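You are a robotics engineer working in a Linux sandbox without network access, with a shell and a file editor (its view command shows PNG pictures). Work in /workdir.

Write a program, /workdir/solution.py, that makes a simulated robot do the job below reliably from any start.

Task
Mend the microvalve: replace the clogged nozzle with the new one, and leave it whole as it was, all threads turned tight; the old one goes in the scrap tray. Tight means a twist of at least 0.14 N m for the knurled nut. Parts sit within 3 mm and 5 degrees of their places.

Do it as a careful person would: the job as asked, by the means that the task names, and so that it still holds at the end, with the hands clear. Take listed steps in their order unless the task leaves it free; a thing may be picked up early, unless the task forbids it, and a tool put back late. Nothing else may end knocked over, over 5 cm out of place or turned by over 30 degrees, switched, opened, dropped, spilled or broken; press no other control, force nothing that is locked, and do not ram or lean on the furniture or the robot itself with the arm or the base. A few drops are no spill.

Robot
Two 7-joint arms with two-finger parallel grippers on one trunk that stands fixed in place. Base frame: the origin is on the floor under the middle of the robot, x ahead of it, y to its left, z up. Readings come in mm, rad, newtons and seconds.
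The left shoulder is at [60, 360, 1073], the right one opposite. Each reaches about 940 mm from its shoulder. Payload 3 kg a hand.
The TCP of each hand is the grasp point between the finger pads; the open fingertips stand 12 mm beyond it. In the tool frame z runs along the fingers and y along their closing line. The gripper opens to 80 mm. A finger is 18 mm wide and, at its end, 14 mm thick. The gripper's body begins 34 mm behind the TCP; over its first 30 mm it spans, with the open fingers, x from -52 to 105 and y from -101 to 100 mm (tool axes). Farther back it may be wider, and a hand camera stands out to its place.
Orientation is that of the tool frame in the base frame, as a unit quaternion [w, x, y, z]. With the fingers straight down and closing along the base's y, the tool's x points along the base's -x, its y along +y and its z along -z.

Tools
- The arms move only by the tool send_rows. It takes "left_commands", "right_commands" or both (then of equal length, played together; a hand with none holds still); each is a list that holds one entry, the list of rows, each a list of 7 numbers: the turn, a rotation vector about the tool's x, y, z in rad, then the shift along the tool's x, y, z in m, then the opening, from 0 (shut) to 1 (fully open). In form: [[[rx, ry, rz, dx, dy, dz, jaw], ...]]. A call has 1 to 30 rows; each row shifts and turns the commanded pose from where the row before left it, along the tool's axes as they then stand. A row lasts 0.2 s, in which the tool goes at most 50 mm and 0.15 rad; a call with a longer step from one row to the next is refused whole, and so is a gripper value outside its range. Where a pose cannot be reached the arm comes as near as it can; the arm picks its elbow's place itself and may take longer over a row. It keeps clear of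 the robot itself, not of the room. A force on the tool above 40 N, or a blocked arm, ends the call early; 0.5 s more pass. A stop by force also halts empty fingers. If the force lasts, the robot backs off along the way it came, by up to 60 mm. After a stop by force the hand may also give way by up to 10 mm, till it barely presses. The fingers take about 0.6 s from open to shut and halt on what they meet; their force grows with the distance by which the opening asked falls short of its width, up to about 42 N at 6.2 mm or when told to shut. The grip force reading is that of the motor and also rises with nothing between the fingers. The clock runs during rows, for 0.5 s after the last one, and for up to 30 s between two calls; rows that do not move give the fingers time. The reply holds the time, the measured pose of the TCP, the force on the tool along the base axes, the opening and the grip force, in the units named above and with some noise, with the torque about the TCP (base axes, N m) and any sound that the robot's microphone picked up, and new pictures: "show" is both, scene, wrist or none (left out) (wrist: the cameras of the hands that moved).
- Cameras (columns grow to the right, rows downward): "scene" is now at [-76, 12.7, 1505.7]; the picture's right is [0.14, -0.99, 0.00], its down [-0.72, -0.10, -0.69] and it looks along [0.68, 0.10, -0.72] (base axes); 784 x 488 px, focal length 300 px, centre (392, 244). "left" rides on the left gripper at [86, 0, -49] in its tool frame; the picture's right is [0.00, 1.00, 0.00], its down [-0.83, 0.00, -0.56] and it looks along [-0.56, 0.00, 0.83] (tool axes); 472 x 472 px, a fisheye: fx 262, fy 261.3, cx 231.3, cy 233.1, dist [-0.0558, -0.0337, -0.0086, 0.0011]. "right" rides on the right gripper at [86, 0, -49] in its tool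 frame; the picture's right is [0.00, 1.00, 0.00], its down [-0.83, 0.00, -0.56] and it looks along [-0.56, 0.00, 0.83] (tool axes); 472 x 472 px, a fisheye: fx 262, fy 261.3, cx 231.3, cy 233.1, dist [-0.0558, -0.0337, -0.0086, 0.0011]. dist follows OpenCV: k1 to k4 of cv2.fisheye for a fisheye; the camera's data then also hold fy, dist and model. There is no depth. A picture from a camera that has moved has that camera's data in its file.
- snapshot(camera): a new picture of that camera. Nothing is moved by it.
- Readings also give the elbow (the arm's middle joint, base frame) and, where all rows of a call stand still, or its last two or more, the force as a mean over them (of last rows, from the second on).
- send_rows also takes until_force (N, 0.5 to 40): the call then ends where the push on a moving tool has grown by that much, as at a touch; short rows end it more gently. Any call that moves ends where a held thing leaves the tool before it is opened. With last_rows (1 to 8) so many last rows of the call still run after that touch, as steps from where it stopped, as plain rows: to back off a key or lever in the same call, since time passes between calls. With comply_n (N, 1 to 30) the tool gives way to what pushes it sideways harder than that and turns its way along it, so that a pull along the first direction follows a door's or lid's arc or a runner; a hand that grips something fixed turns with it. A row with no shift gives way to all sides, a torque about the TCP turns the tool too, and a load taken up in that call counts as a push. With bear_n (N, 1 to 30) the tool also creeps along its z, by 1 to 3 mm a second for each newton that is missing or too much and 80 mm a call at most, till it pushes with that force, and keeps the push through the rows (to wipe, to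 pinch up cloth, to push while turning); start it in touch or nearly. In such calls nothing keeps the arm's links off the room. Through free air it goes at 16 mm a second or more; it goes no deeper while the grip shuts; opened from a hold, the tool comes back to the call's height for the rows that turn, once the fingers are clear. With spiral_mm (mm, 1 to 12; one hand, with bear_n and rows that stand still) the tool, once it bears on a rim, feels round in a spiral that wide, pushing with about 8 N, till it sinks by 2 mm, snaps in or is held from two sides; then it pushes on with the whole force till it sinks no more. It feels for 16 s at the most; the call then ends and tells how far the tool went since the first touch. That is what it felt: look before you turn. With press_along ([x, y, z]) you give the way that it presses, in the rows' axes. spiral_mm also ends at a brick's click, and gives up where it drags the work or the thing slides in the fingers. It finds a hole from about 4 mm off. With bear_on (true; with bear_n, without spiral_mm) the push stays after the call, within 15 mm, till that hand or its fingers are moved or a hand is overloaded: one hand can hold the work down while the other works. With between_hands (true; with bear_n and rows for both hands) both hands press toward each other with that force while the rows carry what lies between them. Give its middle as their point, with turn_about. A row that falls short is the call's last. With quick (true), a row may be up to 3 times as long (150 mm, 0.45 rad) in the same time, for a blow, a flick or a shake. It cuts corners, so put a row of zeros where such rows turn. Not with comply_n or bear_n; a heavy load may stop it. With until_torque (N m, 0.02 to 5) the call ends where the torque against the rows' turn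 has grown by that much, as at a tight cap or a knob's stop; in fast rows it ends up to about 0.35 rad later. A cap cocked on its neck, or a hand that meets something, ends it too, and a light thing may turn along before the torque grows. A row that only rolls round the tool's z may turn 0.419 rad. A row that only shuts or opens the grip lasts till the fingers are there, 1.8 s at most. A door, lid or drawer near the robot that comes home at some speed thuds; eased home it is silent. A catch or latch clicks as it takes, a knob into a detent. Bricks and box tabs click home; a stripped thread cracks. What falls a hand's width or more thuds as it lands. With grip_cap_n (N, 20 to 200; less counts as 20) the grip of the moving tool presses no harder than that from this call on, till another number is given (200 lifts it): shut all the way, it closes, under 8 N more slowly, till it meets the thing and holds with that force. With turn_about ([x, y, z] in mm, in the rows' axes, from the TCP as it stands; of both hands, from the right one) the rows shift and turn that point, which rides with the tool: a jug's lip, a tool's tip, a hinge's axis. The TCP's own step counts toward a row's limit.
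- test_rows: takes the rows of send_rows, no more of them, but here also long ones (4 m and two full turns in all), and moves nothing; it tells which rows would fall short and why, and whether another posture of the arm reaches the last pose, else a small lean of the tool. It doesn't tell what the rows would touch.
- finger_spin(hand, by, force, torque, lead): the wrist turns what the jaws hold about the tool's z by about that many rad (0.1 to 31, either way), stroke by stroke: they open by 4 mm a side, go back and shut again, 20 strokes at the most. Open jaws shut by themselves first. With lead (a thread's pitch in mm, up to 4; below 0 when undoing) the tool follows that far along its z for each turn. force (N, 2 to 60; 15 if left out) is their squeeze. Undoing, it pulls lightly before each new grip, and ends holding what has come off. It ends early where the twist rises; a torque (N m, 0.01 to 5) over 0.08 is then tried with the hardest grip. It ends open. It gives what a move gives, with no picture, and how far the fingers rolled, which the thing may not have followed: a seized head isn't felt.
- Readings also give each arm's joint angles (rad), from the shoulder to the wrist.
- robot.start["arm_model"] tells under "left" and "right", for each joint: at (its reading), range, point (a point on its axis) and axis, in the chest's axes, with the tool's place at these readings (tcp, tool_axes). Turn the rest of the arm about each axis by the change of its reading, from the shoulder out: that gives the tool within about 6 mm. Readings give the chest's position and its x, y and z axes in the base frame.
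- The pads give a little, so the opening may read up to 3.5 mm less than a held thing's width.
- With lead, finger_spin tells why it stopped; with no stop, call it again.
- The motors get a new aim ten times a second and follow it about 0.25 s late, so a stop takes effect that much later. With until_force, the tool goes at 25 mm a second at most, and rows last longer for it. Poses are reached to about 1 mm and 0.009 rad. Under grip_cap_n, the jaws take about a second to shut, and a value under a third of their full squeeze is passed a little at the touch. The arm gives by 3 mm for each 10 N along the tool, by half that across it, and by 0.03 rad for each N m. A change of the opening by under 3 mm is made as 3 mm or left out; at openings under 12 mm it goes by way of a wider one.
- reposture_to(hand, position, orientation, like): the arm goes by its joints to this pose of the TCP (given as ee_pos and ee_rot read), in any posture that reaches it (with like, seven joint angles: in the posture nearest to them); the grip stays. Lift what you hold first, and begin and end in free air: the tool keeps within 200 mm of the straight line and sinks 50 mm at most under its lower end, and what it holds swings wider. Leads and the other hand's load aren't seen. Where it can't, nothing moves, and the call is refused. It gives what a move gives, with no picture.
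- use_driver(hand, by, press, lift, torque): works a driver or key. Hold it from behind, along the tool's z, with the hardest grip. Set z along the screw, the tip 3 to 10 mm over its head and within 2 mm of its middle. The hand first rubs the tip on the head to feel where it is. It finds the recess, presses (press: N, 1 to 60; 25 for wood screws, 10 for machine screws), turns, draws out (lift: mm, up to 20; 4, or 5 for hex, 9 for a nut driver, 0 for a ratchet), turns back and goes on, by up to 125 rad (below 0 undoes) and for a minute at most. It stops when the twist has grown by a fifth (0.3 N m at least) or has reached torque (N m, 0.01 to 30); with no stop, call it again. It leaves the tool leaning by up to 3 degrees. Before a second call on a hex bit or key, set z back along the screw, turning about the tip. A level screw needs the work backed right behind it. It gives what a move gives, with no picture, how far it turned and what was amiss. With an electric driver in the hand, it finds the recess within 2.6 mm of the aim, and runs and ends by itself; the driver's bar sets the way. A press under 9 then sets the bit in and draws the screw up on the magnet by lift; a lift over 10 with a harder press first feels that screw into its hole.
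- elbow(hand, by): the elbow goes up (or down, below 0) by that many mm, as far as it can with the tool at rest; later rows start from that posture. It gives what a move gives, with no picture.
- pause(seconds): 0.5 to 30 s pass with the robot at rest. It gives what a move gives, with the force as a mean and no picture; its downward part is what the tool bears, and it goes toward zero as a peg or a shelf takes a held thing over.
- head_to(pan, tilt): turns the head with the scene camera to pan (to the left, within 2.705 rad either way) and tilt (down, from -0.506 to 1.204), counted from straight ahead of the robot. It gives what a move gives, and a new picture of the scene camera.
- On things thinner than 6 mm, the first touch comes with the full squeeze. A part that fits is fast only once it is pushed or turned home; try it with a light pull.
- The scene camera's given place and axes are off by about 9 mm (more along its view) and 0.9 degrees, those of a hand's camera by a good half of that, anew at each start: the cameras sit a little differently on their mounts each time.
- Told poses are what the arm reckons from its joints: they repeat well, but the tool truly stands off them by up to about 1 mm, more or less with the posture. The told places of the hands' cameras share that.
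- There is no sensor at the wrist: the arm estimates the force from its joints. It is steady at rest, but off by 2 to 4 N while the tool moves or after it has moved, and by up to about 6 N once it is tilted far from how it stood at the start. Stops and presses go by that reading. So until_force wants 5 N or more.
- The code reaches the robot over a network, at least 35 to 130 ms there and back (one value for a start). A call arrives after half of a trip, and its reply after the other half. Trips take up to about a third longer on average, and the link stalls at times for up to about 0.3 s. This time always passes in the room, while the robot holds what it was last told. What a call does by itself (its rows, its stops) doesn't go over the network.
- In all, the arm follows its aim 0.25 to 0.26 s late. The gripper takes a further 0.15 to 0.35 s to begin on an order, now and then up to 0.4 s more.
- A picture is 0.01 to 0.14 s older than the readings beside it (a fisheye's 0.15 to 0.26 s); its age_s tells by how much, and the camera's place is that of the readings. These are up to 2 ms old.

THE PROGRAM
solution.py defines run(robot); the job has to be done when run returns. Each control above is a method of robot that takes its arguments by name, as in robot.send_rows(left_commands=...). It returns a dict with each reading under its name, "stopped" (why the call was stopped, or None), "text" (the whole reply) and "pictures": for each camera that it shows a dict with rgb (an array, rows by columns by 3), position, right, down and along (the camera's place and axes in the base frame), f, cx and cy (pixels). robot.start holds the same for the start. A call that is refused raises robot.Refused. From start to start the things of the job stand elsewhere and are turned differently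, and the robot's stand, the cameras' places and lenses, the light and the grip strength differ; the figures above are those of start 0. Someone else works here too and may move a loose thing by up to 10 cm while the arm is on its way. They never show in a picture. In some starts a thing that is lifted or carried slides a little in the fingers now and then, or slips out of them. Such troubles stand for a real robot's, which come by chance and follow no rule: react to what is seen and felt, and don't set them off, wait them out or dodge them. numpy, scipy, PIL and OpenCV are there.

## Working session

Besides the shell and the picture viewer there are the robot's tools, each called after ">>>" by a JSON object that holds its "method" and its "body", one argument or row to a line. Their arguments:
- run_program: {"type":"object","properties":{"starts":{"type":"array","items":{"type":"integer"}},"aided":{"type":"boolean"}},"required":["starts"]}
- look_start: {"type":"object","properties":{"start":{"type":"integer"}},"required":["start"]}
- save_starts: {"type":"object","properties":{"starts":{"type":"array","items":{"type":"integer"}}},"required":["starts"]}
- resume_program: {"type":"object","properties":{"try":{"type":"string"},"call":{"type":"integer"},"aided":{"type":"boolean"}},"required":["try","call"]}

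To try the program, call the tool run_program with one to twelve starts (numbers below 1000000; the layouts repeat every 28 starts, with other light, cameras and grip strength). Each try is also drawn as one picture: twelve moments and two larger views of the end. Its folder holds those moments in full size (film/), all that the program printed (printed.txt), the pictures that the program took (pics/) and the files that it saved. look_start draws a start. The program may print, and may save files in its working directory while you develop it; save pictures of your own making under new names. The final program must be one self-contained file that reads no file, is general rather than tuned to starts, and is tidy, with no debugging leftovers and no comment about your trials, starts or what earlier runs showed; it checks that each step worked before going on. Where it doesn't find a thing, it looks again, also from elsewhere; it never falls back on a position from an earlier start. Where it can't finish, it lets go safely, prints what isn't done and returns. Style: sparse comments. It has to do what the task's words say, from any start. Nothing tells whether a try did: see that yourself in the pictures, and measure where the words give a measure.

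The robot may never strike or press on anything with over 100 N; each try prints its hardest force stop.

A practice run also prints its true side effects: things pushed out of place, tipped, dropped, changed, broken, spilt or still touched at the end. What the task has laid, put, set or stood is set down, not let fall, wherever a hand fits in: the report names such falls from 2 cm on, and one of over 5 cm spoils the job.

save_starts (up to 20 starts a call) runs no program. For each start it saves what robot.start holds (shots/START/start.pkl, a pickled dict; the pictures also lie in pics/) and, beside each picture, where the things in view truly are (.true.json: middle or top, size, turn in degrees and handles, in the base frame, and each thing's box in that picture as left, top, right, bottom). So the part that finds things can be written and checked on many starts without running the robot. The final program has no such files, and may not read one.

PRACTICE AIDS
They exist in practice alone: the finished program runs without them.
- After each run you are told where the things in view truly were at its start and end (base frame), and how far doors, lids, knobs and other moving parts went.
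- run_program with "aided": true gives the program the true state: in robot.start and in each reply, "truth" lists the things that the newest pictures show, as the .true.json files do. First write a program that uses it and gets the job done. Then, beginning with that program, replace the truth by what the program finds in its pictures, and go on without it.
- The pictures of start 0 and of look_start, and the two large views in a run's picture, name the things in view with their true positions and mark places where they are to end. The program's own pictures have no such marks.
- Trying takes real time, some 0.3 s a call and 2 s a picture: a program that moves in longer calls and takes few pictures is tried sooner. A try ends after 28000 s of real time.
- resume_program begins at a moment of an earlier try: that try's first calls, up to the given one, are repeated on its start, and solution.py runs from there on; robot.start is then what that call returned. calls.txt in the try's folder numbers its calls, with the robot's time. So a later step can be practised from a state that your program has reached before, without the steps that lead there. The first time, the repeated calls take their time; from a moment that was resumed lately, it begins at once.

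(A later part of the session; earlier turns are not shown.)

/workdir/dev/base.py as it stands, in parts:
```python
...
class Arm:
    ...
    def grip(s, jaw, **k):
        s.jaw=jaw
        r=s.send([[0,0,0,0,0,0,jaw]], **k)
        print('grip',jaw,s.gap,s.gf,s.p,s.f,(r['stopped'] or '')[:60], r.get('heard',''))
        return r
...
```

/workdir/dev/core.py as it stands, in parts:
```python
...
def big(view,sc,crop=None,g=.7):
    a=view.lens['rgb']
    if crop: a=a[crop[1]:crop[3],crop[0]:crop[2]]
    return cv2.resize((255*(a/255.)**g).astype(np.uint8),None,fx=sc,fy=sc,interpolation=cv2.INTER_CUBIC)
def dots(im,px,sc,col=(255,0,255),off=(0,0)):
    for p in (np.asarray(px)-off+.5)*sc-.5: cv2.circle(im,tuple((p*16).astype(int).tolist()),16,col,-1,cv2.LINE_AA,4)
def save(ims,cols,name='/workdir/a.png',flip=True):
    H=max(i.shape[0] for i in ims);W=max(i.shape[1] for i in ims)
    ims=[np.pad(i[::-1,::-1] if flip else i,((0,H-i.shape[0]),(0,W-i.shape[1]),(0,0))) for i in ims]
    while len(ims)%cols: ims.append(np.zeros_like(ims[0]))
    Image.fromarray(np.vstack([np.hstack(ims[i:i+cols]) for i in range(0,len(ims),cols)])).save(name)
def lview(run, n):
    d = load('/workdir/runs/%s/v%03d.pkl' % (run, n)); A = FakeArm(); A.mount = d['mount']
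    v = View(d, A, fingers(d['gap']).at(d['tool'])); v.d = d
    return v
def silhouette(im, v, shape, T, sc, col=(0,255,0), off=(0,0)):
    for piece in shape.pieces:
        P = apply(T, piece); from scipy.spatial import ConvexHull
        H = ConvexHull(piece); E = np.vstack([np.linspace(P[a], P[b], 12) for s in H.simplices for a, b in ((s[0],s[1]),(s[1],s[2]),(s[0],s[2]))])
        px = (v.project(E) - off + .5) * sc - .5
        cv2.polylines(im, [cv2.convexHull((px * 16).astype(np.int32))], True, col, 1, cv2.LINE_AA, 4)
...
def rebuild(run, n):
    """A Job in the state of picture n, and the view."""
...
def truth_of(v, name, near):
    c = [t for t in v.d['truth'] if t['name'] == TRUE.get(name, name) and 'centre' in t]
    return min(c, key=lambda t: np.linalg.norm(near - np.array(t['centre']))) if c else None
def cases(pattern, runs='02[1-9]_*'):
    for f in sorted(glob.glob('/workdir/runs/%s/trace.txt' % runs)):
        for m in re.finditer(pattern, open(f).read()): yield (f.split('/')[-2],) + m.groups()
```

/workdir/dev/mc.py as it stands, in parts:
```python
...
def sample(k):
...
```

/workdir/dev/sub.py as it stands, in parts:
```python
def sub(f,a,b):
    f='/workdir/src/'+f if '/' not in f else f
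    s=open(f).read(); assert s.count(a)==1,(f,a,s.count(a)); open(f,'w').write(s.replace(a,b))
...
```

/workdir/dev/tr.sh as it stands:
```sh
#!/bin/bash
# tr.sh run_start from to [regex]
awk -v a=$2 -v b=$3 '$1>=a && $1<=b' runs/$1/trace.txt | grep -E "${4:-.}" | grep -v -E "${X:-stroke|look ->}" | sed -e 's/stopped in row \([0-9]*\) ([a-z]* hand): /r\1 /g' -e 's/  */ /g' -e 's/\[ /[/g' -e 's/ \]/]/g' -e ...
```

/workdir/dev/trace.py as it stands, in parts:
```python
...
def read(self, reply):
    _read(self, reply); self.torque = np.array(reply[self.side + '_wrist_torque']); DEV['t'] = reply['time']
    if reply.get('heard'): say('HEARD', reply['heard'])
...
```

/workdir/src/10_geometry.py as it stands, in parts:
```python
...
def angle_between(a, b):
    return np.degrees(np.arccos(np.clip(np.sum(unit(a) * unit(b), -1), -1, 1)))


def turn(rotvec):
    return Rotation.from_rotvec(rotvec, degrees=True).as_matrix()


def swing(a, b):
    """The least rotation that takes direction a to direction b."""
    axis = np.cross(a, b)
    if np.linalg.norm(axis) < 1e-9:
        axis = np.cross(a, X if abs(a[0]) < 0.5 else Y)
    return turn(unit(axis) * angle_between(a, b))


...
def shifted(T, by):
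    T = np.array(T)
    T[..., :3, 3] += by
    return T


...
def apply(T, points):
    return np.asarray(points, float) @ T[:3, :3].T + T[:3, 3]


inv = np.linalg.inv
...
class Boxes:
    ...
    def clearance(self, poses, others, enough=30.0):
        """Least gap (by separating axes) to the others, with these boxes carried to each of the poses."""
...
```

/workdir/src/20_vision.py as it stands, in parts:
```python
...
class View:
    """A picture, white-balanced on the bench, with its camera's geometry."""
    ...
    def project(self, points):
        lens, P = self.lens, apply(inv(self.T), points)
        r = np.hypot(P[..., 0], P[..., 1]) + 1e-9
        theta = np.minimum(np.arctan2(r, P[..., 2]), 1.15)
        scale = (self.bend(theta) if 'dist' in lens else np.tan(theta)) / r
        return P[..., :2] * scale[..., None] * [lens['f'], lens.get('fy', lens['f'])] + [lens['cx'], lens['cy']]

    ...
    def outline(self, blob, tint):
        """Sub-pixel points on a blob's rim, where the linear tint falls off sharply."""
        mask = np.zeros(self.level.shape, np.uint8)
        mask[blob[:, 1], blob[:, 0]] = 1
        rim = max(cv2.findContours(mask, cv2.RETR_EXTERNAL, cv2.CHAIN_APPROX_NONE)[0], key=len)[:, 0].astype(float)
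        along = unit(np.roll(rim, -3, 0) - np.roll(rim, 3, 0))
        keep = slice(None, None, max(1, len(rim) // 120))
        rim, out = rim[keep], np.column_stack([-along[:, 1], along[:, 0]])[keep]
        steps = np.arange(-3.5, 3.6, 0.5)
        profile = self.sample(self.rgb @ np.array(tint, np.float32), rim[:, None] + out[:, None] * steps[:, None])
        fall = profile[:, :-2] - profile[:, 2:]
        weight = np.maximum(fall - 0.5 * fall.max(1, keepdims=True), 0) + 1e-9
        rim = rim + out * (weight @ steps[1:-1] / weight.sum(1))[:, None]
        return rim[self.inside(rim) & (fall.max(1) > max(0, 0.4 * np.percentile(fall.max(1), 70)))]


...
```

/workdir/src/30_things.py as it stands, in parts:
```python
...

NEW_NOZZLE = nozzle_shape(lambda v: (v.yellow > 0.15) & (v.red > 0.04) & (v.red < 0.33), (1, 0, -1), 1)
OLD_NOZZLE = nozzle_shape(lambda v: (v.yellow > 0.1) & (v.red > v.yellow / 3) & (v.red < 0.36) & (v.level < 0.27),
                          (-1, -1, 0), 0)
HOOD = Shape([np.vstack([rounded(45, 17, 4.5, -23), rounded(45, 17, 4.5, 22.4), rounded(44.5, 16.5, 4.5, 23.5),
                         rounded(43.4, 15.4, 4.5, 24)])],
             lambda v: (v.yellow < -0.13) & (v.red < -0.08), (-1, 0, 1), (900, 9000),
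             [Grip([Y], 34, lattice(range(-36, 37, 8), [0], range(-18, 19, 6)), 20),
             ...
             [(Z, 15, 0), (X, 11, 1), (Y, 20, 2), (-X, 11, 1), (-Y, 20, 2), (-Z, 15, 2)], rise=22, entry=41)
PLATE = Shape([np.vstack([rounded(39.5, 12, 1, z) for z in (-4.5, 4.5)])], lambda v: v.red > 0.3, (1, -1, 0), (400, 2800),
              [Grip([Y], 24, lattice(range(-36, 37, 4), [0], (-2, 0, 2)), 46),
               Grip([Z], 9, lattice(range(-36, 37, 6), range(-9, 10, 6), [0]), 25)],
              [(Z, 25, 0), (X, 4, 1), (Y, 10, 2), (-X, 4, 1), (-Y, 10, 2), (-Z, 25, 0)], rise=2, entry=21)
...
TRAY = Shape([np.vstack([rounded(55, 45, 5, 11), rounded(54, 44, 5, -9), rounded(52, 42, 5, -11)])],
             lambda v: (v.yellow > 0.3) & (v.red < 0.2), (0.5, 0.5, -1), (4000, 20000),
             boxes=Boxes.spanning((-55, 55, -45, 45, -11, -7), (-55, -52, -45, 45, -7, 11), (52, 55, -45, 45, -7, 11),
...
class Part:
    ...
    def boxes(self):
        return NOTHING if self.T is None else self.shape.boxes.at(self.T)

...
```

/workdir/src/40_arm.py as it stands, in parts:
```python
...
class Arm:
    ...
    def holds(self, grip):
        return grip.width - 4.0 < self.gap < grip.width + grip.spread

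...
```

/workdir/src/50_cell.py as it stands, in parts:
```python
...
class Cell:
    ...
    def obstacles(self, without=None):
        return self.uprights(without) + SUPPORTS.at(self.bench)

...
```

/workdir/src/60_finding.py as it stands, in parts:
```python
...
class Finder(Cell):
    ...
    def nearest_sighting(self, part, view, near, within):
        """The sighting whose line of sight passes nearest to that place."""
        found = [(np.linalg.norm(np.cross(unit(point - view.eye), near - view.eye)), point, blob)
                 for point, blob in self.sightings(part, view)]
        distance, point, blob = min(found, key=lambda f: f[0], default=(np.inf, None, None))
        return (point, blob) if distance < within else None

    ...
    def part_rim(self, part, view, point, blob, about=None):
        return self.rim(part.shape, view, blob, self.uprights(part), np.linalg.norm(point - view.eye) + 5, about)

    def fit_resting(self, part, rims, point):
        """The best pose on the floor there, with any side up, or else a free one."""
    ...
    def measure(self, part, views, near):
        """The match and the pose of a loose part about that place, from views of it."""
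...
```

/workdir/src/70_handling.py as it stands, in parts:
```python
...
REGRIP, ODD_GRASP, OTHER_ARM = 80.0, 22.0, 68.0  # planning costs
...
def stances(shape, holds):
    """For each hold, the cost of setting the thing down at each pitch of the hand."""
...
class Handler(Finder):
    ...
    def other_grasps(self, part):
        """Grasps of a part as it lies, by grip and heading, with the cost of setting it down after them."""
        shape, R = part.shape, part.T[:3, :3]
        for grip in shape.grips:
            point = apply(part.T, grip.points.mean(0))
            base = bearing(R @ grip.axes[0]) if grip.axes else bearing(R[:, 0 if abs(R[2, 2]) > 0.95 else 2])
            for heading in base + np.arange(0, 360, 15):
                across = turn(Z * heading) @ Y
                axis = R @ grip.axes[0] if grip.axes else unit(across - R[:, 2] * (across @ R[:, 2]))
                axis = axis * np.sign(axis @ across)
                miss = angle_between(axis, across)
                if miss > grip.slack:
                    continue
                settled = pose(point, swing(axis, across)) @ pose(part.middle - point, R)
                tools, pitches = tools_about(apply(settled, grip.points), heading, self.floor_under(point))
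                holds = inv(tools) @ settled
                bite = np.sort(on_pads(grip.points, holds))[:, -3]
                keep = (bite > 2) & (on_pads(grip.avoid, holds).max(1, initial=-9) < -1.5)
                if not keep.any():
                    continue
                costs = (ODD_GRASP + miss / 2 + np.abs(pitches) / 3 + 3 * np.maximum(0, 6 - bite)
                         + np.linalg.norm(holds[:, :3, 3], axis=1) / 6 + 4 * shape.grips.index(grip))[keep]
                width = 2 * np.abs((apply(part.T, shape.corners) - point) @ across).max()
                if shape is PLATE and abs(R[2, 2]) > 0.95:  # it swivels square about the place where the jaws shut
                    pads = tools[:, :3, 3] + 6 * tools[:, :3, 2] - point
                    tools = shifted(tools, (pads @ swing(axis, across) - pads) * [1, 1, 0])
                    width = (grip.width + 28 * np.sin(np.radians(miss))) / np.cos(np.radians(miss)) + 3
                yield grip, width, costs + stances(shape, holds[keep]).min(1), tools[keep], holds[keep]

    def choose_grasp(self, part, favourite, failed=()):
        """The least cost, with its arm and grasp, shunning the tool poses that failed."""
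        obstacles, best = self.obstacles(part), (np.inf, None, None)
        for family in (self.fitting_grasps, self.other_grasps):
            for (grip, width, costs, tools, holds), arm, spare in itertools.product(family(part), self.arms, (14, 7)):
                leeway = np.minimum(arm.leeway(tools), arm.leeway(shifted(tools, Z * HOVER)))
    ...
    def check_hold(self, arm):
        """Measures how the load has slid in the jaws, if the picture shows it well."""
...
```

>>> {"method": "resume_program", "body": {
  "try": "037_start327",
  "call": 306,
  "aided": true
}}

```text
start 327: the program ran to its end; ended at 810 s after 92 calls; force stops 0; side effects: none; picture: runs/039_start327/film.png
truly, at the start (base frame, mm): nozzle middle [740.0, 71.0, 734.0], turned 55.0 degrees; nozzle hood middle [660.0, 9.0, 802.0], turned -45.0 degrees; scrap top [691.0, -154.0, 724.0], turned 110.0 degrees; leaflet middle [893.0, 127.0, 853.0], turned -50.0 degrees; scrap tray middle [691.0, -154.0, 731.0], turned 110.0 degrees
truly, at the end (base frame, mm): nozzle middle [660.0, 9.0, 800.0], turned 75.0 degrees; heater plate middle [593.0, -25.0, 724.0], turned -69.0 degrees; nozzle hood middle [547.0, -89.0, 744.0], turned -45.0 degrees; knurled nut middle [745.0, -259.0, 727.0], turned 59.0 degrees; knurled nut middle [626.0, -43.0, 727.0], turned 48.0 degrees; clogged nozzle middle [693.0, -154.0, 732.0], turned -167.0 degrees; scrap top [691.0, -154.0, 724.0], turned 110.0 degrees; scrap tray middle [691.0, -154.0, 731.0], turned 110.0 degrees; leaflet middle [893.0, 127.0, 853.0], turned -50.0 degrees
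truly, parts that move: door lever turns from 0 (shut) to 40 (open) degrees: -0 at the start, -0 to -0 on the way, -0 at the end
on.py", line 1934, in run
    job.lay_in(job.plate)
    ~~~~~~~~~~^^^^^^^^^^^
  File "solution.py", line 1726, in lay_in
    self.put_on(part)
    ~~~~~~~~~~~^^^^^^
  File "solution.py", line 1865, in g
    try: r = f(self, *a, **k)
             ~^^^^^^^^^^^^^^^
  File "solution.py", line 1714, in put_on
    arm = self.pick_up(part)
  File "solution.py", line 1419, in pick_up
    raise Trouble(f'the {part.name} could not be picked up')
<run_path>.Trouble: the heater plate could not be picked up
```

```bash
cd /workdir && N=40 W=200 dev/tr.sh 039_start327 0 2000
```

```text
 608 > put_on heater plate
 608 choose_grasp -> (174.0,L,<[-52.6 -77.7 14.7] h-66 p-10> open72 grip24 hold[-12.1 0. 8.3]) 
 608 > withdraw R
 626 untwist <[93.1 -543.8 402.9] h45 p-0> -> None NOTE twist 1
 626 > calibrate L
 652 adjust_mount -> True mount [1.8 -2.1 1.] [-0.15, 0.2, 0.09] hood [547.2 -88.8 742.9] err[0.2 0.2 -1.1] dyaw-1 tt0
 652 > locate heater plate
 652 > withdraw L
 664 untwist <[-530.4 77.2 402.9] h45 p-0> -> None NOTE twist 1
 677 measure heater plate (v5,v6) [-40.7 -80.5 3.6] -> (0.8,<[-42. -80.5 4.5] y-21 t0@159>) m0.80 err[-0.2 0.8 0.4] dyaw0 tt0
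 677 choose_grasp -> (109.2,R,<[-71.5 -69.3 14.2] h24 p-0> open72 grip24 hold[-31.5 0. 9.7]) 
 692 confirm heater plate v7 -> True <[-41.5 -81.1 4.5] y-20 t0@160> err[-0.2 -0.1 0.4] dyaw0 tt0
 694 feel <[-71. -70.1 14.2] h25 p-0> 7 -> False <[-70.9 -70.3 14.3] h25 p0> j10 gap72.2 
 698 grasp grip24 -> False <[-70.6 -70.2 14.3] h25 p0> j10 gap0.0 
 701 > locate heater plate
 708 measure heater plate (v8,v9) [-23.5 -71.3 3.6] -> (0.8,<[-22. -72.1 5.3] y-26 t17@68>) m0.82
 708 choose_grasp -> (66.2,R,<[7.6 -84.7 19.8] h123 p-5> open65 grip24 hold[-32.7 -0. 11.7]) 
 713 confirm heater plate v10 -> True <[-20.5 -72.6 5.3] y-26 t17@68>
 719 feel <[9.1 -85.2 19.8] h123 p-5> 7 -> False <[9. -85.1 19.3] h123 p-5> j30 gap65.0 
 726 grasp grip24 -> False <[9.6 -87.8 19.] h124 p-5> j30 gap46.3 
 730 > locate heater plate
 737 measure heater plate (v11,v12) [-20.2 -71.6 3.6] -> (0.9,<[-21.8 -71.6 6.2] y-23 t24@64>) m0.85 err[0.3 -0.4 2.1] dyaw1 tt0
 737 choose_grasp -> (inf,None,None) 
 737 > drag_free heater plate
 737 > locate heater plate
 751 measure heater plate (v13,v14) [-25.2 -69.9 3.6] -> (0.8,<[-21.7 -71.4 5.4] y-23 t23@63>) m0.84 err[0.6 -0.3 1.3] dyaw1 tt0
 751 choose_grasp -> (inf,None,None) 
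 751 > drag_free heater plate
 751 > locate heater plate
 765 measure heater plate (v15,v16) [-20.2 -71.8 3.6] -> (0.9,<[-22. -71.8 6.6] y-24 t24@65>) m0.86 err[0.1 -0.3 2.5] dyaw0 tt0
 765 choose_grasp -> (inf,None,None) 
 765 > drag_free heater plate
 765 > locate heater plate
 780 measure heater plate (v17,v18) [-24.8 -69.7 3.6] -> (0.8,<[-21.9 -72. 6.7] y-24 t23@66>) m0.81 err[0. -0.5 2.6] dyaw-0 tt0
 780 choose_grasp -> (inf,None,None) 
 780 > drag_free heater plate
 780 > locate heater plate
 796 measure heater plate (v19,v20) [-20.2 -71.9 3.6] -> (0.8,<[-21.6 -71.6 5.6] y-23 t23@62>) m0.85 err[0.5 -0.5 1.5] dyaw1 tt0
 796 choose_grasp -> (inf,None,None) 
 796 > drag_free heater plate
```

```bash
cd /workdir && cat > /tmp/t.py <<'EOF'
exec(open('/workdir/dev/core.py').read())
ims=[]
for a,b in ((11,12),(13,14)):
    J,A,v=rebuild('039_start327',b); part=J.plate; part.fitted=False
    views=[lview('039_start327',a),v]; near=apply(J.bench,[-22,-72,4])
    seen=[(w,*J.nearest_sighting(part,w,near,80)) for w in views]
    rims=[J.part_rim(part,w,near,blob) for w,_,blob in seen]
    T,m=J.fit_resting(part,rims,near)
    J2=J.propped; J.propped=lambda *a: False
    T0,m0=J.fit_resting(part,rims,near); print(m,m0,(inv(J.bench)@T0)[:3,3])
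    for w,px in rims:
        c=w.project(near).astype(int); crop=(c[0]-80,c[1]-80,c[0]+80,c[1]+80); im=big(w,3,crop)
        silhouette(im,w,PLATE,T0,3,(0,255,0),crop[:2]); dots(im,px,3,(0,0,255),crop[:2]); ims.append(im)
save(ims,4)
EOF
python3 /tmp/t.py
```

```text
0.852914717257935 0.5496349667586024 [-22.19 -70.04   4.5 ]
0.8487212186626398 0.5230503933303056 [-22.38 -70.17   4.5 ]
```

View /workdir/a.png

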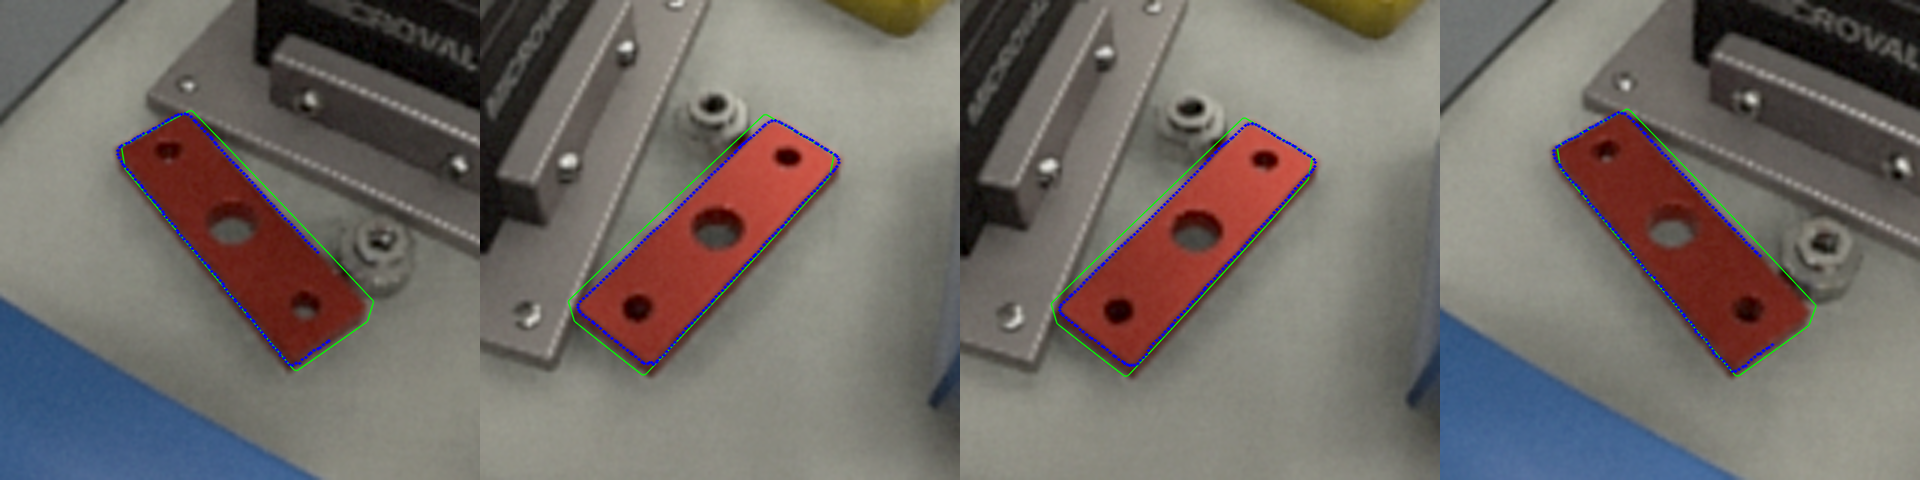

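```bash
cd /workdir && cat > /tmp/t.py <<'EOF'
exec(open('/workdir/dev/core.py').read())
from multiprocessing import Pool
src=open('/workdir/src/20_vision.py').read()
C=[c for c in cases(r'measure heater plate \(v(\d+),v(\d+)\) \[\s*(\S+)\s+(\S+)\s+\S+\s*\] -> \(0\.[3-9]','0[23][0-9]_*')]
C=[c for i,c in enumerate(C) if sum(d[0]==c[0] for d in C[:i])<3]
H=[c for c in cases(r'check_hold . -> None v(\d+) hold','03[3-7]_*')]
_sample=View.sample; _outline=View.outline
MODE=[0]
def outline(self,blob,tint):
    if tint!=(1,-1,0) or MODE[0]==0: return _outline(self,blob,tint)
    keep=self.rgb; lin=keep@np.array(tint,np.float32)
    img={1:self.red, 2:lin/(self.level+0.5), 3:np.tanh(lin/0.3)}[MODE[0]]
    self.rgb=np.dstack([img,0*img,0*img])
    try: return _outline(self,blob,tint)
    finally: self.rgb=keep
View.outline=outline
def one(c):
    run,a,b,u,w=c; out=[]
    try: J,A,v=rebuild(run,int(b))
    except Exception as e: return None
    part=J.plate; part.fitted=False; views=[lview(run,int(a)),v]; near=apply(J.bench,[float(u),float(w),4])
    t=truth_of(v,'heater plate',near) or truth_of(views[0],'heater plate',near)
    if not t: return None
    for m in range(4):
        MODE[0]=m; match,T=J.measure(part,views,near)
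        out.append((match,np.linalg.norm(T[:3,3]-t['centre']),abs(angle_between(T[:3,2],Z)-min(t['tilt'],180-t['tilt']))) if T is not None else (0,9,9))
    return out
def hold(c):
    run,n=c; J,A,v=rebuild(run,int(n))
    if A.load is not J.plate: return None
    t=truth_of(v,'heater plate',A.T[:3,3]); h=A.hold; out=[]
    if not t: return None
    for m in range(4):
        MODE[0]=m; A.hold=h; J.check_hold(A); e=A.T[:3,:3].T@((A.T@A.hold)[:3,3]-t['centre']); out.append((e[0],e[2],A.hold is h))
    return out
if __name__=='__main__':
    R=np.array([r for r in Pool(2).map(one,C) if r]); print(len(R))
    for m in range(4): print(m,'match',np.percentile(R[:,m,0],[5,25,50]),'err',np.percentile(R[:,m,1],[50,90,100]),'tilt wrong',(R[:,m,2]>8).sum())
    R=np.array([r for r in Pool(2).map(hold,H) if r],float); print(len(R))
    for m in range(4): print(m,R[:,m].mean(0),R[:,m].std(0))
EOF
time python3 /tmp/t.py
```

```text
52
0 match [0.58 0.72 0.79] err [1.07 2.92 5.78] tilt wrong 11
1 match [0.56 0.66 0.74] err [1.01 2.14 3.99] tilt wrong 8
2 match [0.53 0.68 0.75] err [1.05 1.85 3.97] tilt wrong 11
3 match [0.75 0.85 0.91] err [0.9  1.81 3.55] tilt wrong 1
31
0 [-0.55  0.09  0.  ] [0.64 0.62 0.  ]
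1 [-1.16  0.76  0.  ] [0.65 0.68 0.  ]
2 [-0.96  0.54  0.  ] [0.64 0.65 0.  ]
3 [-0.02 -0.4   0.  ] [0.67 0.59 0.  ]
real	1m12.878s
user	2m9.414s
sys	0m1.283s
```

```bash
cd /workdir && cat > /tmp/t.py <<'EOF'
exec(open('/workdir/dev/core.py').read())
from multiprocessing import Pool
_outline=View.outline
MODE=[0]; SC=[0.01,1,2,3.3,5]
def outline(self,blob,tint):
    keep=self.rgb; img=np.tanh(keep@np.array(tint,np.float32)*SC[MODE[0]])
    self.rgb=np.dstack([img,0*img,0*img])
    try: return _outline(self,blob,(1,0,0))
    finally: self.rgb=keep
View.outline=outline
def one(c):
    run,name,a,b,u,w=c; out=[]
    try: J,A,v=rebuild(run,int(b))
    except Exception as e: return None
    part=next(p for p in J.parts if p.name==name); part.fitted=False; views=[lview(run,int(a)),v]; near=apply(J.bench,[float(u),float(w),10])
    t=truth_of(v,name,near) or truth_of(views[0],name,near)
    if not t: return None
    for m in range(len(SC)):
        MODE[0]=m; match,T=J.measure(part,views,near)
        f=lambda a: min(a,180-a)
        out.append((match,np.linalg.norm(T[:3,3]-t['centre']),abs(f(angle_between(T[:3,2],Z))-f(t['tilt']))) if T is not None else (0,9,9))
    return out
if __name__=='__main__':
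  for name in ('heater plate','hood','new nozzle'):
    C=[c for c in cases(r'measure (%s) \(v(\d+),v(\d+)\) \[\s*(\S+)\s+(\S+)\s+\S+\s*\] -> \(0\.[3-9]'%name,'0[23][0-9]_*')]
    C=[c for i,c in enumerate(C) if sum(d[0]==c[0] for d in C[:i])<2][-50:]
    R=np.array([r for r in Pool(2).map(one,C) if r]); print(name,len(R))
    for m in range(len(SC)): print(SC[m],'match',np.percentile(R[:,m,0],[5,25,50]),'err',np.percentile(R[:,m,1],[50,90,100]),'tilt wrong',(R[:,m,2]>8).sum(),flush=True)
EOF
time timeout 570 python3 /tmp/t.py
```

```text
heater plate 43
0.01 match [0.64 0.73 0.8 ] err [1.07 3.35 5.78] tilt wrong 8
1 match [0.68 0.77 0.84] err [1.03 3.05 5.33] tilt wrong 9
2 match [0.73 0.81 0.9 ] err [1.03 1.94 3.8 ] tilt wrong 4
3.3 match [0.75 0.84 0.92] err [0.95 1.97 3.55] tilt wrong 1
5 match [0.69 0.78 0.86] err [0.99 1.88 3.56] tilt wrong 2
hood 49
0.01 match [0.59 0.78 0.85] err [1.17 1.76 2.96] tilt wrong 0
1 match [0.57 0.76 0.83] err [1.18 1.85 2.95] tilt wrong 0
2 match [0.55 0.68 0.77] err [1.26 2.   3.07] tilt wrong 0
3.3 match [0.48 0.57 0.67] err [1.43 2.18 3.41] tilt wrong 1
5 match [0.42 0.52 0.61] err [1.75 2.48 3.64] tilt wrong 1
new nozzle 47
0.01 match [0.77 0.83 0.86] err [ 0.92  1.75 10.86] tilt wrong 1
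1 match [0.78 0.84 0.88] err [ 0.96  1.74 10.87] tilt wrong 1
2 match [0.8  0.87 0.9 ] err [ 0.97  1.55 10.86] tilt wrong 1
3.3 match [0.79 0.86 0.89] err [0.98 1.4  1.94] tilt wrong 0
5 match [0.74 0.81 0.85] err [0.98 1.42 1.92] tilt wrong 0
real	3m14.133s
user	6m0.121s
sys	0m0.998s
```

```bash
cd /workdir && cat > /tmp/e.py <<'EOF'
exec(open('dev/sub.py').read())
sub('src/20_vision.py', '''where the linear tint falls off sharply."""''', '''where the tint falls off sharply; a strong tint saturates."""''')
sub('src/20_vision.py', "self.sample(self.rgb @ np.array(tint, np.float32), rim", "self.sample(np.tanh(self.rgb @ np.float32(tint)), rim")
sub('src/30_things.py', "(v.red < 0.33), (1, 0, -1), 1)", "(v.red < 0.33), (2.5, 0, -2.5), 1)")
sub('src/30_things.py', "(-1, -1, 0), 0)", "(-0.1, -0.1, 0), 0)")
sub('src/30_things.py', "(-1, 0, 1), (900", "(-0.1, 0, 0.1), (900")
sub('src/30_things.py', "(1, -1, 0), (400", "(3, -3, 0), (400")
sub('src/30_things.py', "(0.5, 0.5, -1), (4000", "(0.1, 0.1, -0.2), (4000")
sub('src/70_handling.py', """                if not keep.any():
                    continue
                costs = (ODD_GRASP + miss / 2 + np.abs(pitches) / 3 + 3 * np.maximum(0, 6 - bite)
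                         + np.linalg.norm(holds[:, :3, 3], axis=1) / 6 + 4 * shape.grips.index(grip))[keep]
                width = 2 * np.abs((apply(part.T, shape.corners) - point) @ across).max()
                if shape is PLATE and abs(R[2, 2]) > 0.95:  # it swivels square about the place where the jaws shut
                    pads = tools[:, :3, 3] + 6 * tools[:, :3, 2] - point
                    tools = shifted(tools, (pads @ swing(axis, across) - pads) * [1, 1, 0])
                    width = (grip.width + 28 * np.sin(np.radians(miss))) / np.cos(np.radians(miss)) + 3
                yield grip, width, costs + stances(shape, holds[keep]).min(1), tools[keep], holds[keep]
""", """                width = 2 * np.abs((apply(part.T, shape.corners) - point) @ across).max()
                if shape is PLATE and abs(R[2, 2]) > 0.95 and miss > 20:  # it swivels about the place where the jaws shut
                    pads = tools[:, :3, 3] + 6 * tools[:, :3, 2] - point
                    tools = shifted(tools, (pads @ swing(axis, across) - pads) * [1, 1, 0])
                    width = (grip.width + 28 * np.sin(np.radians(miss))) / np.cos(np.radians(miss)) + 3
                    swivelled = shape.boxes.clearance(shifted(tools @ holds, Z * 2), self.obstacles(part), 1)
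                    keep &= (swivelled > 0) & (np.abs(pads @ turn(Z * heading)[:, 0]) < 26)
                if keep.any():
                    costs = (ODD_GRASP + miss / 2 + np.abs(pitches) / 3 + 3 * np.maximum(0, 6 - bite)
                             + np.linalg.norm(holds[:, :3, 3], axis=1) / 6 + 4 * shape.grips.index(grip))[keep]
                    yield grip, width, costs + stances(shape, holds[keep]).min(1), tools[keep], holds[keep]
""")
EOF
python3 /tmp/e.py; cat > /tmp/t.py <<'EOF'
exec(open('/workdir/dev/core.py').read())
H=[c for c in cases(r'check_hold . -> None v(\d+) hold','03[3-7]_*')]
def hold(c):
    run,n=c; J,A,v=rebuild(run,int(n))
    if A.load is not J.new: return None
    t=truth_of(v,'new nozzle',A.T[:3,3]); h=A.hold; out=[]
    if not t: return None
    for s in (.1,1.5,2.5):
        NEW_NOZZLE.tint=(s,0,-s); A.hold=h; J.check_hold(A); e=A.T[:3,:3].T@((A.T@A.hold)[:3,3]-t['centre']); out.append((e[0],e[2],A.hold is h))
    return out
R=np.array([r for r in map(hold,H) if r],float); print(len(R))
for m in range(3): print(m,R[:,m].mean(0),R[:,m].std(0))
EOF
python3 /tmp/t.py; time timeout 500 python3 dev/mc.py bad 30
```

```text
31
0 [-0.42 -0.11  0.  ] [0.82 0.62 0.  ]
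1 [-0.15 -0.28  0.  ] [0.79 0.58 0.  ]
2 [ 0.14 -0.46  0.  ] [0.76 0.55 0.  ]
Counter({('heater plate', 1): 16, ('heater plate', -1): 9, ('clogged nozzle', 1): 4, ('clogged nozzle', -1): 2, ('heater plate', 0): 2, ('heater plate', -2): 2, ('hood', 1): 1, ('heater plate', 2): 1, ('nut', 1): 1})
29 024_start10 heater plate False [48. 50.] 143 -1 []
54 026_start110 heater plate False [-24.  42.] 28 -1 []
63 024_start21 heater plate False [118.   6.] 142 -1 []
93 024_start6 heater plate False [ 40. -66.] -156 -1 []
117 024_start2 clogged nozzle False [-54.  20.] 158 -1 []
118 024_start20 heater plate False [-119.   81.] 137 -1 []
154 025_start16 heater plate False [ 32. -63.] 0 -2 [[4.0, -74.0], [-26.0, -74.0], [4.0, -74.0], [-26.0, -74.0]]
158 025_start4 heater plate False [-123.   74.] -30 -1 []
194 026_start110 heater plate False [-57.  45.] -142 -1 []
268 025_start18 heater plate False [  60. -164.] -129 -1 []
283 024_start12 heater plate False [ 59. -51.] 45 -1 []
287 024_start21 clogged nozzle True [29. 65.] 176 -1 []
294 025_start16 heater plate False [ -5. -75.] 1 -2 [[25.0, -75.0], [-5.0, -75.0], [25.0, -75.0], [-5.0, -75.0]]
real	2m12.927s
user	4m4.408s
sys	0m2.817s
```

```bash
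cd /workdir && cat > /tmp/e.py <<'EOF'
exec(open('dev/sub.py').read())
s=open('src/70_handling.py').read()
a=s.index("                width = 2 * np.abs((apply(part.T, shape.corners) - point) @ across).max()"); b=s.index("                if keep.any():\n                    costs = (ODD")
s=s[:a]+s[b:]
s=s.replace("""                    yield grip, width, costs + stances(""","""                    width = 2 * np.abs((apply(part.T, shape.corners) - point) @ across).max()
                    yield grip, width, costs + stances(""")
open('src/70_handling.py','w').write(s)
sub('src/30_things.py', "(-2, 0, 2)), 46),", "(-2, 0, 2)), 31),")
sub('src/30_things.py', "(2.5, 0, -2.5)", "(2, 0, -2)")
EOF
python3 /tmp/e.py; sed -n '/def other_grasps/,/def choose_grasp/p' src/70_handling.py | tail -14; sed -i 's/(-2, 0, 2)), 31),/(-2, 0, 2)), 25),/' src/30_things.py; dev/build.sh dev/trace.py; awk 'length>125{print FILENAME":"FNR": "length}' src/*.py | tr '\n' ' '
```

```text
                if miss > grip.slack:
                    continue
                settled = pose(point, swing(axis, across)) @ pose(part.middle - point, R)
                tools, pitches = tools_about(apply(settled, grip.points), heading, self.floor_under(point))
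                holds = inv(tools) @ settled
                bite = np.sort(on_pads(grip.points, holds))[:, -3]
                keep = (bite > 2) & (on_pads(grip.avoid, holds).max(1, initial=-9) < -1.5)
                if keep.any():
                    costs = (ODD_GRASP + miss / 2 + np.abs(pitches) / 3 + 3 * np.maximum(0, 6 - bite)
                             + np.linalg.norm(holds[:, :3, 3], axis=1) / 6 + 4 * shape.grips.index(grip))[keep]
                    width = 2 * np.abs((apply(part.T, shape.corners) - point) @ across).max()
                    yield grip, width, costs + stances(shape, holds[keep]).min(1), tools[keep], holds[keep]

    def choose_grasp(self, part, favourite, failed=()):
1912 solution.py
src/20_vision.py:167: 128 
```

>>> {"method": "run_program", "body": {
  "starts": [334,336,337,338,340,348,350,353,354,356,357,358],
  "aided": true
}}

```text
start 334: the program ran to its end; ended at 882 s after 358 calls; force stops 0; side effects: none; picture: runs/040_start334/film.png
truly, at the start (base frame, mm): nozzle middle [667.0, 114.0, 742.0], turned 29.0 degrees; nozzle hood middle [695.0, 45.0, 802.0], turned -45.0 degrees; scrap top [598.0, -37.0, 724.0], turned -39.0 degrees; leaflet middle [864.0, 248.0, 853.0], turned -65.0 degrees; scrap tray middle [598.0, -37.0, 731.0], turned -39.0 degrees
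truly, at the end (base frame, mm): nozzle middle [695.0, 45.0, 800.0], turned 75.0 degrees; nozzle hood middle [695.0, 45.0, 802.0], turned -45.0 degrees; clogged nozzle middle [599.0, -37.0, 738.0], turned -45.0 degrees; scrap top [598.0, -37.0, 724.0], turned -39.0 degrees
real 1248 s, 30 pictures

start 336: the program ran to its end; ended at 813 s after 335 calls; force stops 0; side effects: none; picture: runs/040_start336/film.png
truly, at the start (base frame, mm): nozzle middle [753.0, 30.0, 734.0], turned -81.0 degrees; nozzle hood middle [624.0, 186.0, 802.0], turned -45.0 degrees; scrap top [639.0, 12.0, 724.0], turned 57.0 degrees; scrap tray middle [639.0, 12.0, 731.0], turned 57.0 degrees
truly, at the end (base frame, mm): nozzle hood middle [624.0, 186.0, 802.0], turned -45.0 degrees; clogged nozzle middle [640.0, 12.0, 738.0], turned -60.0 degrees; scrap top [639.0, 12.0, 724.0], turned 57.0 degrees
real 1143 s, 27 pictures

start 337: the program ran to its end; ended at 891 s after 368 calls; force stops 0; side effects: none; picture: runs/040_start337/film.png
truly, at the start (base frame, mm): nozzle middle [580.0, -13.0, 728.0], turned 165.0 degrees; nozzle hood middle [660.0, 9.0, 802.0], turned -45.0 degrees; scrap top [656.0, -159.0, 724.0], turned 111.0 degrees; scrap tray middle [656.0, -159.0, 731.0], turned 111.0 degrees; leaflet middle [736.0, 216.0, 853.0], turned -45.0 degrees
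truly, at the end (base frame, mm): nozzle middle [660.0, 9.0, 800.0], turned -105.0 degrees; nozzle hood middle [660.0, 9.0, 802.0], turned -45.0 degrees; clogged nozzle middle [657.0, -161.0, 738.0], turned -60.0 degrees; scrap top [656.0, -159.0, 724.0], turned 111.0 degrees
truly, parts that move: door lever turns from 0 (shut) to 40 (open) degrees: -0 at the start, -0 to -0 on the way, -0 at the end
real 1210 s, 34 pictures

start 338: the program ran to its end; ended at 798 s after 448 calls; force stops 0; side effects: none; picture: runs/040_start338/film.png
truly, at the start (base frame, mm): nozzle middle [671.0, 99.0, 728.0], turned -103.0 degrees; nozzle hood middle [624.0, 45.0, 802.0], turned -45.0 degrees; scrap top [593.0, -126.0, 724.0], turned -8.0 degrees; scrap tray middle [593.0, -126.0, 731.0], turned -8.0 degrees; leaflet middle [830.0, 124.0, 853.0], turned -47.0 degrees
truly, at the end (base frame, mm): nozzle middle [576.0, -41.0, 734.0], turned 0.0 degrees; heater plate middle [342.0, 87.0, 724.0], turned -60.0 degrees; nozzle hood middle [455.0, -55.0, 744.0], turned -60.0 degrees; knurled nut middle [512.0, 2.0, 727.0], turned 98.0 degrees; knurled nut middle [398.0, 30.0, 727.0], turned 65.0 degrees; clogged nozzle middle [595.0, -126.0, 738.0], turned -60.0 degrees; scrap top [593.0, -126.0, 724.0], turned -8.0 degrees
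truly, parts that move: door lever turns from 0 (shut) to 40 (open) degrees: -0 at the start, -0 to -0 on the way, -0 at the end
Stopped: the new nozzle does not go into its place. Not done: seat the new nozzle, put the heater plate back, screw a nut on tight, screw a nut on tight, snap the hood on, check the scrap tray
real 1106 s, 43 pictures

start 340: the program ran to its end; ended at 880 s after 354 calls; force stops 0; side effects: none; picture: runs/040_start340/film.png
truly, at the start (base frame, mm): nozzle middle [504.0, 57.0, 737.0], turned -12.0 degrees; nozzle hood middle [624.0, 45.0, 802.0], turned -45.0 degrees; scrap top [689.0, -137.0, 724.0], turned -69.0 degrees; leaflet middle [854.0, 140.0, 853.0], turned -44.0 degrees; scrap tray middle [689.0, -137.0, 731.0], turned -69.0 degrees
truly, at the end (base frame, mm): nozzle middle [625.0, 45.0, 800.0], turned 14.0 degrees; nozzle hood middle [624.0, 45.0, 802.0], turned -45.0 degrees; clogged nozzle middle [690.0, -139.0, 738.0], turned -60.0 degrees; scrap top [689.0, -137.0, 724.0], turned -69.0 degrees; door lever middle [573.0, 801.0, 1021.0], turned to -0.0 degrees (shut 0.0, open 40.0)
truly, parts that move: door lever turns from 0 (shut) to 40 (open) degrees: -0 at the start, -0 to -0 on the way, -0 at the end
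real 1239 s, 30 pictures

start 348: the program ran to its end; ended at 884 s after 369 calls; force stops 0; side effects: none; picture: runs/040_start348/film.png
truly, at the start (base frame, mm): nozzle middle [679.0, 234.0, 734.0], turned 129.0 degrees; nozzle hood middle [624.0, 186.0, 802.0], turned -45.0 degrees; scrap top [598.0, 16.0, 724.0], turned 177.0 degrees; scrap tray middle [598.0, 16.0, 731.0], turned 177.0 degrees; leaflet middle [859.0, 318.0, 853.0], turned -57.0 degrees
truly, at the end (base frame, mm): nozzle hood middle [624.0, 186.0, 802.0], turned -45.0 degrees; clogged nozzle middle [598.0, 15.0, 738.0], turned -60.0 degrees; scrap top [598.0, 16.0, 724.0], turned 177.0 degrees
real 1206 s, 32 pictures

start 350: the program ran to its end; ended at 808 s after 330 calls; force stops 0; side effects: none; picture: runs/040_start350/film.png
truly, at the start (base frame, mm): nozzle middle [599.0, 233.0, 740.0], turned -77.0 degrees; nozzle hood middle [695.0, 115.0, 802.0], turned -45.0 degrees; scrap top [657.0, -78.0, 724.0], turned -53.0 degrees; scrap tray middle [657.0, -78.0, 731.0], turned -53.0 degrees; leaflet middle [803.0, 335.0, 853.0], turned -53.0 degrees
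truly, at the end (base frame, mm): nozzle hood middle [695.0, 115.0, 802.0], turned -45.0 degrees; clogged nozzle middle [658.0, -80.0, 738.0], turned -60.0 degrees; scrap top [657.0, -78.0, 724.0], turned -53.0 degrees
real 1129 s, 27 pictures

start 353: the program ran to its end; ended at 870 s after 374 calls; force stops 1, the hardest at 40 N; side effects: none; picture: runs/040_start353/film.png
truly, at the start (base frame, mm): nozzle middle [397.0, 42.0, 734.0], turned 84.0 degrees; nozzle hood middle [473.0, 90.0, 802.0], turned -90.0 degrees; scrap top [385.0, -96.0, 724.0], turned -68.0 degrees; leaflet middle [725.0, -14.0, 853.0], turned -102.0 degrees; scrap tray middle [385.0, -96.0, 731.0], turned -68.0 degrees
truly, at the end (base frame, mm): nozzle hood middle [473.0, 90.0, 802.0], turned -90.0 degrees; clogged nozzle middle [385.0, -96.0, 738.0], turned -105.0 degrees; scrap top [385.0, -96.0, 724.0], turned -68.0 degrees
real 1187 s, 35 pictures

start 354: the program ran to its end; ended at 890 s after 380 calls; force stops 0; side effects: none; picture: runs/040_start354/film.png
truly, at the start (base frame, mm): nozzle middle [745.0, 165.0, 734.0], turned -9.0 degrees; nozzle hood middle [660.0, 80.0, 802.0], turned -45.0 degrees; scrap top [703.0, -68.0, 724.0], turned -158.0 degrees; scrap tray middle [703.0, -68.0, 731.0], turned -158.0 degrees; leaflet middle [853.0, 280.0, 853.0], turned -36.0 degrees
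truly, at the end (base frame, mm): nozzle hood middle [660.0, 80.0, 802.0], turned -45.0 degrees; clogged nozzle middle [705.0, -71.0, 738.0], turned -60.0 degrees; scrap top [703.0, -68.0, 724.0], turned -158.0 degrees
real 1227 s, 38 pictures

start 356: the program ran to its end; ended at 983 s after 419 calls; force stops 0; side effects: none; picture: runs/040_start356/film.png
truly, at the start (base frame, mm): nozzle middle [466.0, 121.0, 728.0], turned -165.0 degrees; nozzle hood middle [523.0, 40.0, 802.0], turned -90.0 degrees; scrap top [389.0, -117.0, 724.0], turned -69.0 degrees; leaflet middle [723.0, 2.0, 853.0], turned -97.0 degrees; scrap tray middle [389.0, -117.0, 731.0], turned -69.0 degrees
truly, at the end (base frame, mm): nozzle middle [523.0, 40.0, 800.0], turned -150.0 degrees; nozzle hood middle [523.0, 40.0, 802.0], turned -90.0 degrees; clogged nozzle middle [389.0, -117.0, 738.0], turned -90.0 degrees; scrap top [389.0, -117.0, 724.0], turned -69.0 degrees
real 1328 s, 40 pictures

start 357: the program ran to its end; ended at 1171 s after 524 calls; force stops 1, the hardest at 40 N; side effects: none; picture: runs/040_start357/film.png
truly, at the start (base frame, mm): nozzle middle [679.0, 73.0, 730.0], turned -119.0 degrees; nozzle hood middle [766.0, 45.0, 802.0], turned -45.0 degrees; scrap top [830.0, -150.0, 724.0], turned -29.0 degrees
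truly, at the end (base frame, mm): heater plate middle [766.0, 45.0, 800.0], turned -46.0 degrees; nozzle hood middle [766.0, 45.0, 802.0], turned -45.0 degrees; knurled nut middle [745.0, 66.0, 812.0], turned 160.0 degrees; clogged nozzle middle [810.0, -141.0, 738.0], turned -60.0 degrees; scrap top [830.0, -150.0, 724.0], turned -29.0 degrees
real 1471 s, 52 pictures

start 358: the program ran to its end; ended at 833 s after 342 calls; force stops 0; side effects: none; picture: runs/040_start358/film.png
truly, at the start (base frame, mm): nozzle middle [608.0, -40.0, 734.0], turned 6.0 degrees; nozzle hood middle [523.0, 40.0, 802.0], turned -90.0 degrees; scrap top [435.0, -155.0, 724.0], turned -124.0 degrees; scrap tray middle [435.0, -155.0, 731.0], turned -124.0 degrees; leaflet middle [769.0, -2.0, 853.0], turned -91.0 degrees
truly, at the end (base frame, mm): nozzle middle [523.0, 40.0, 800.0], turned 29.0 degrees; nozzle hood middle [523.0, 40.0, 802.0], turned -90.0 degrees; clogged nozzle middle [436.0, -155.0, 738.0], turned -105.0 degrees; scrap top [435.0, -155.0, 724.0], turned -124.0 degrees
real 1165 s, 28 pictures
```

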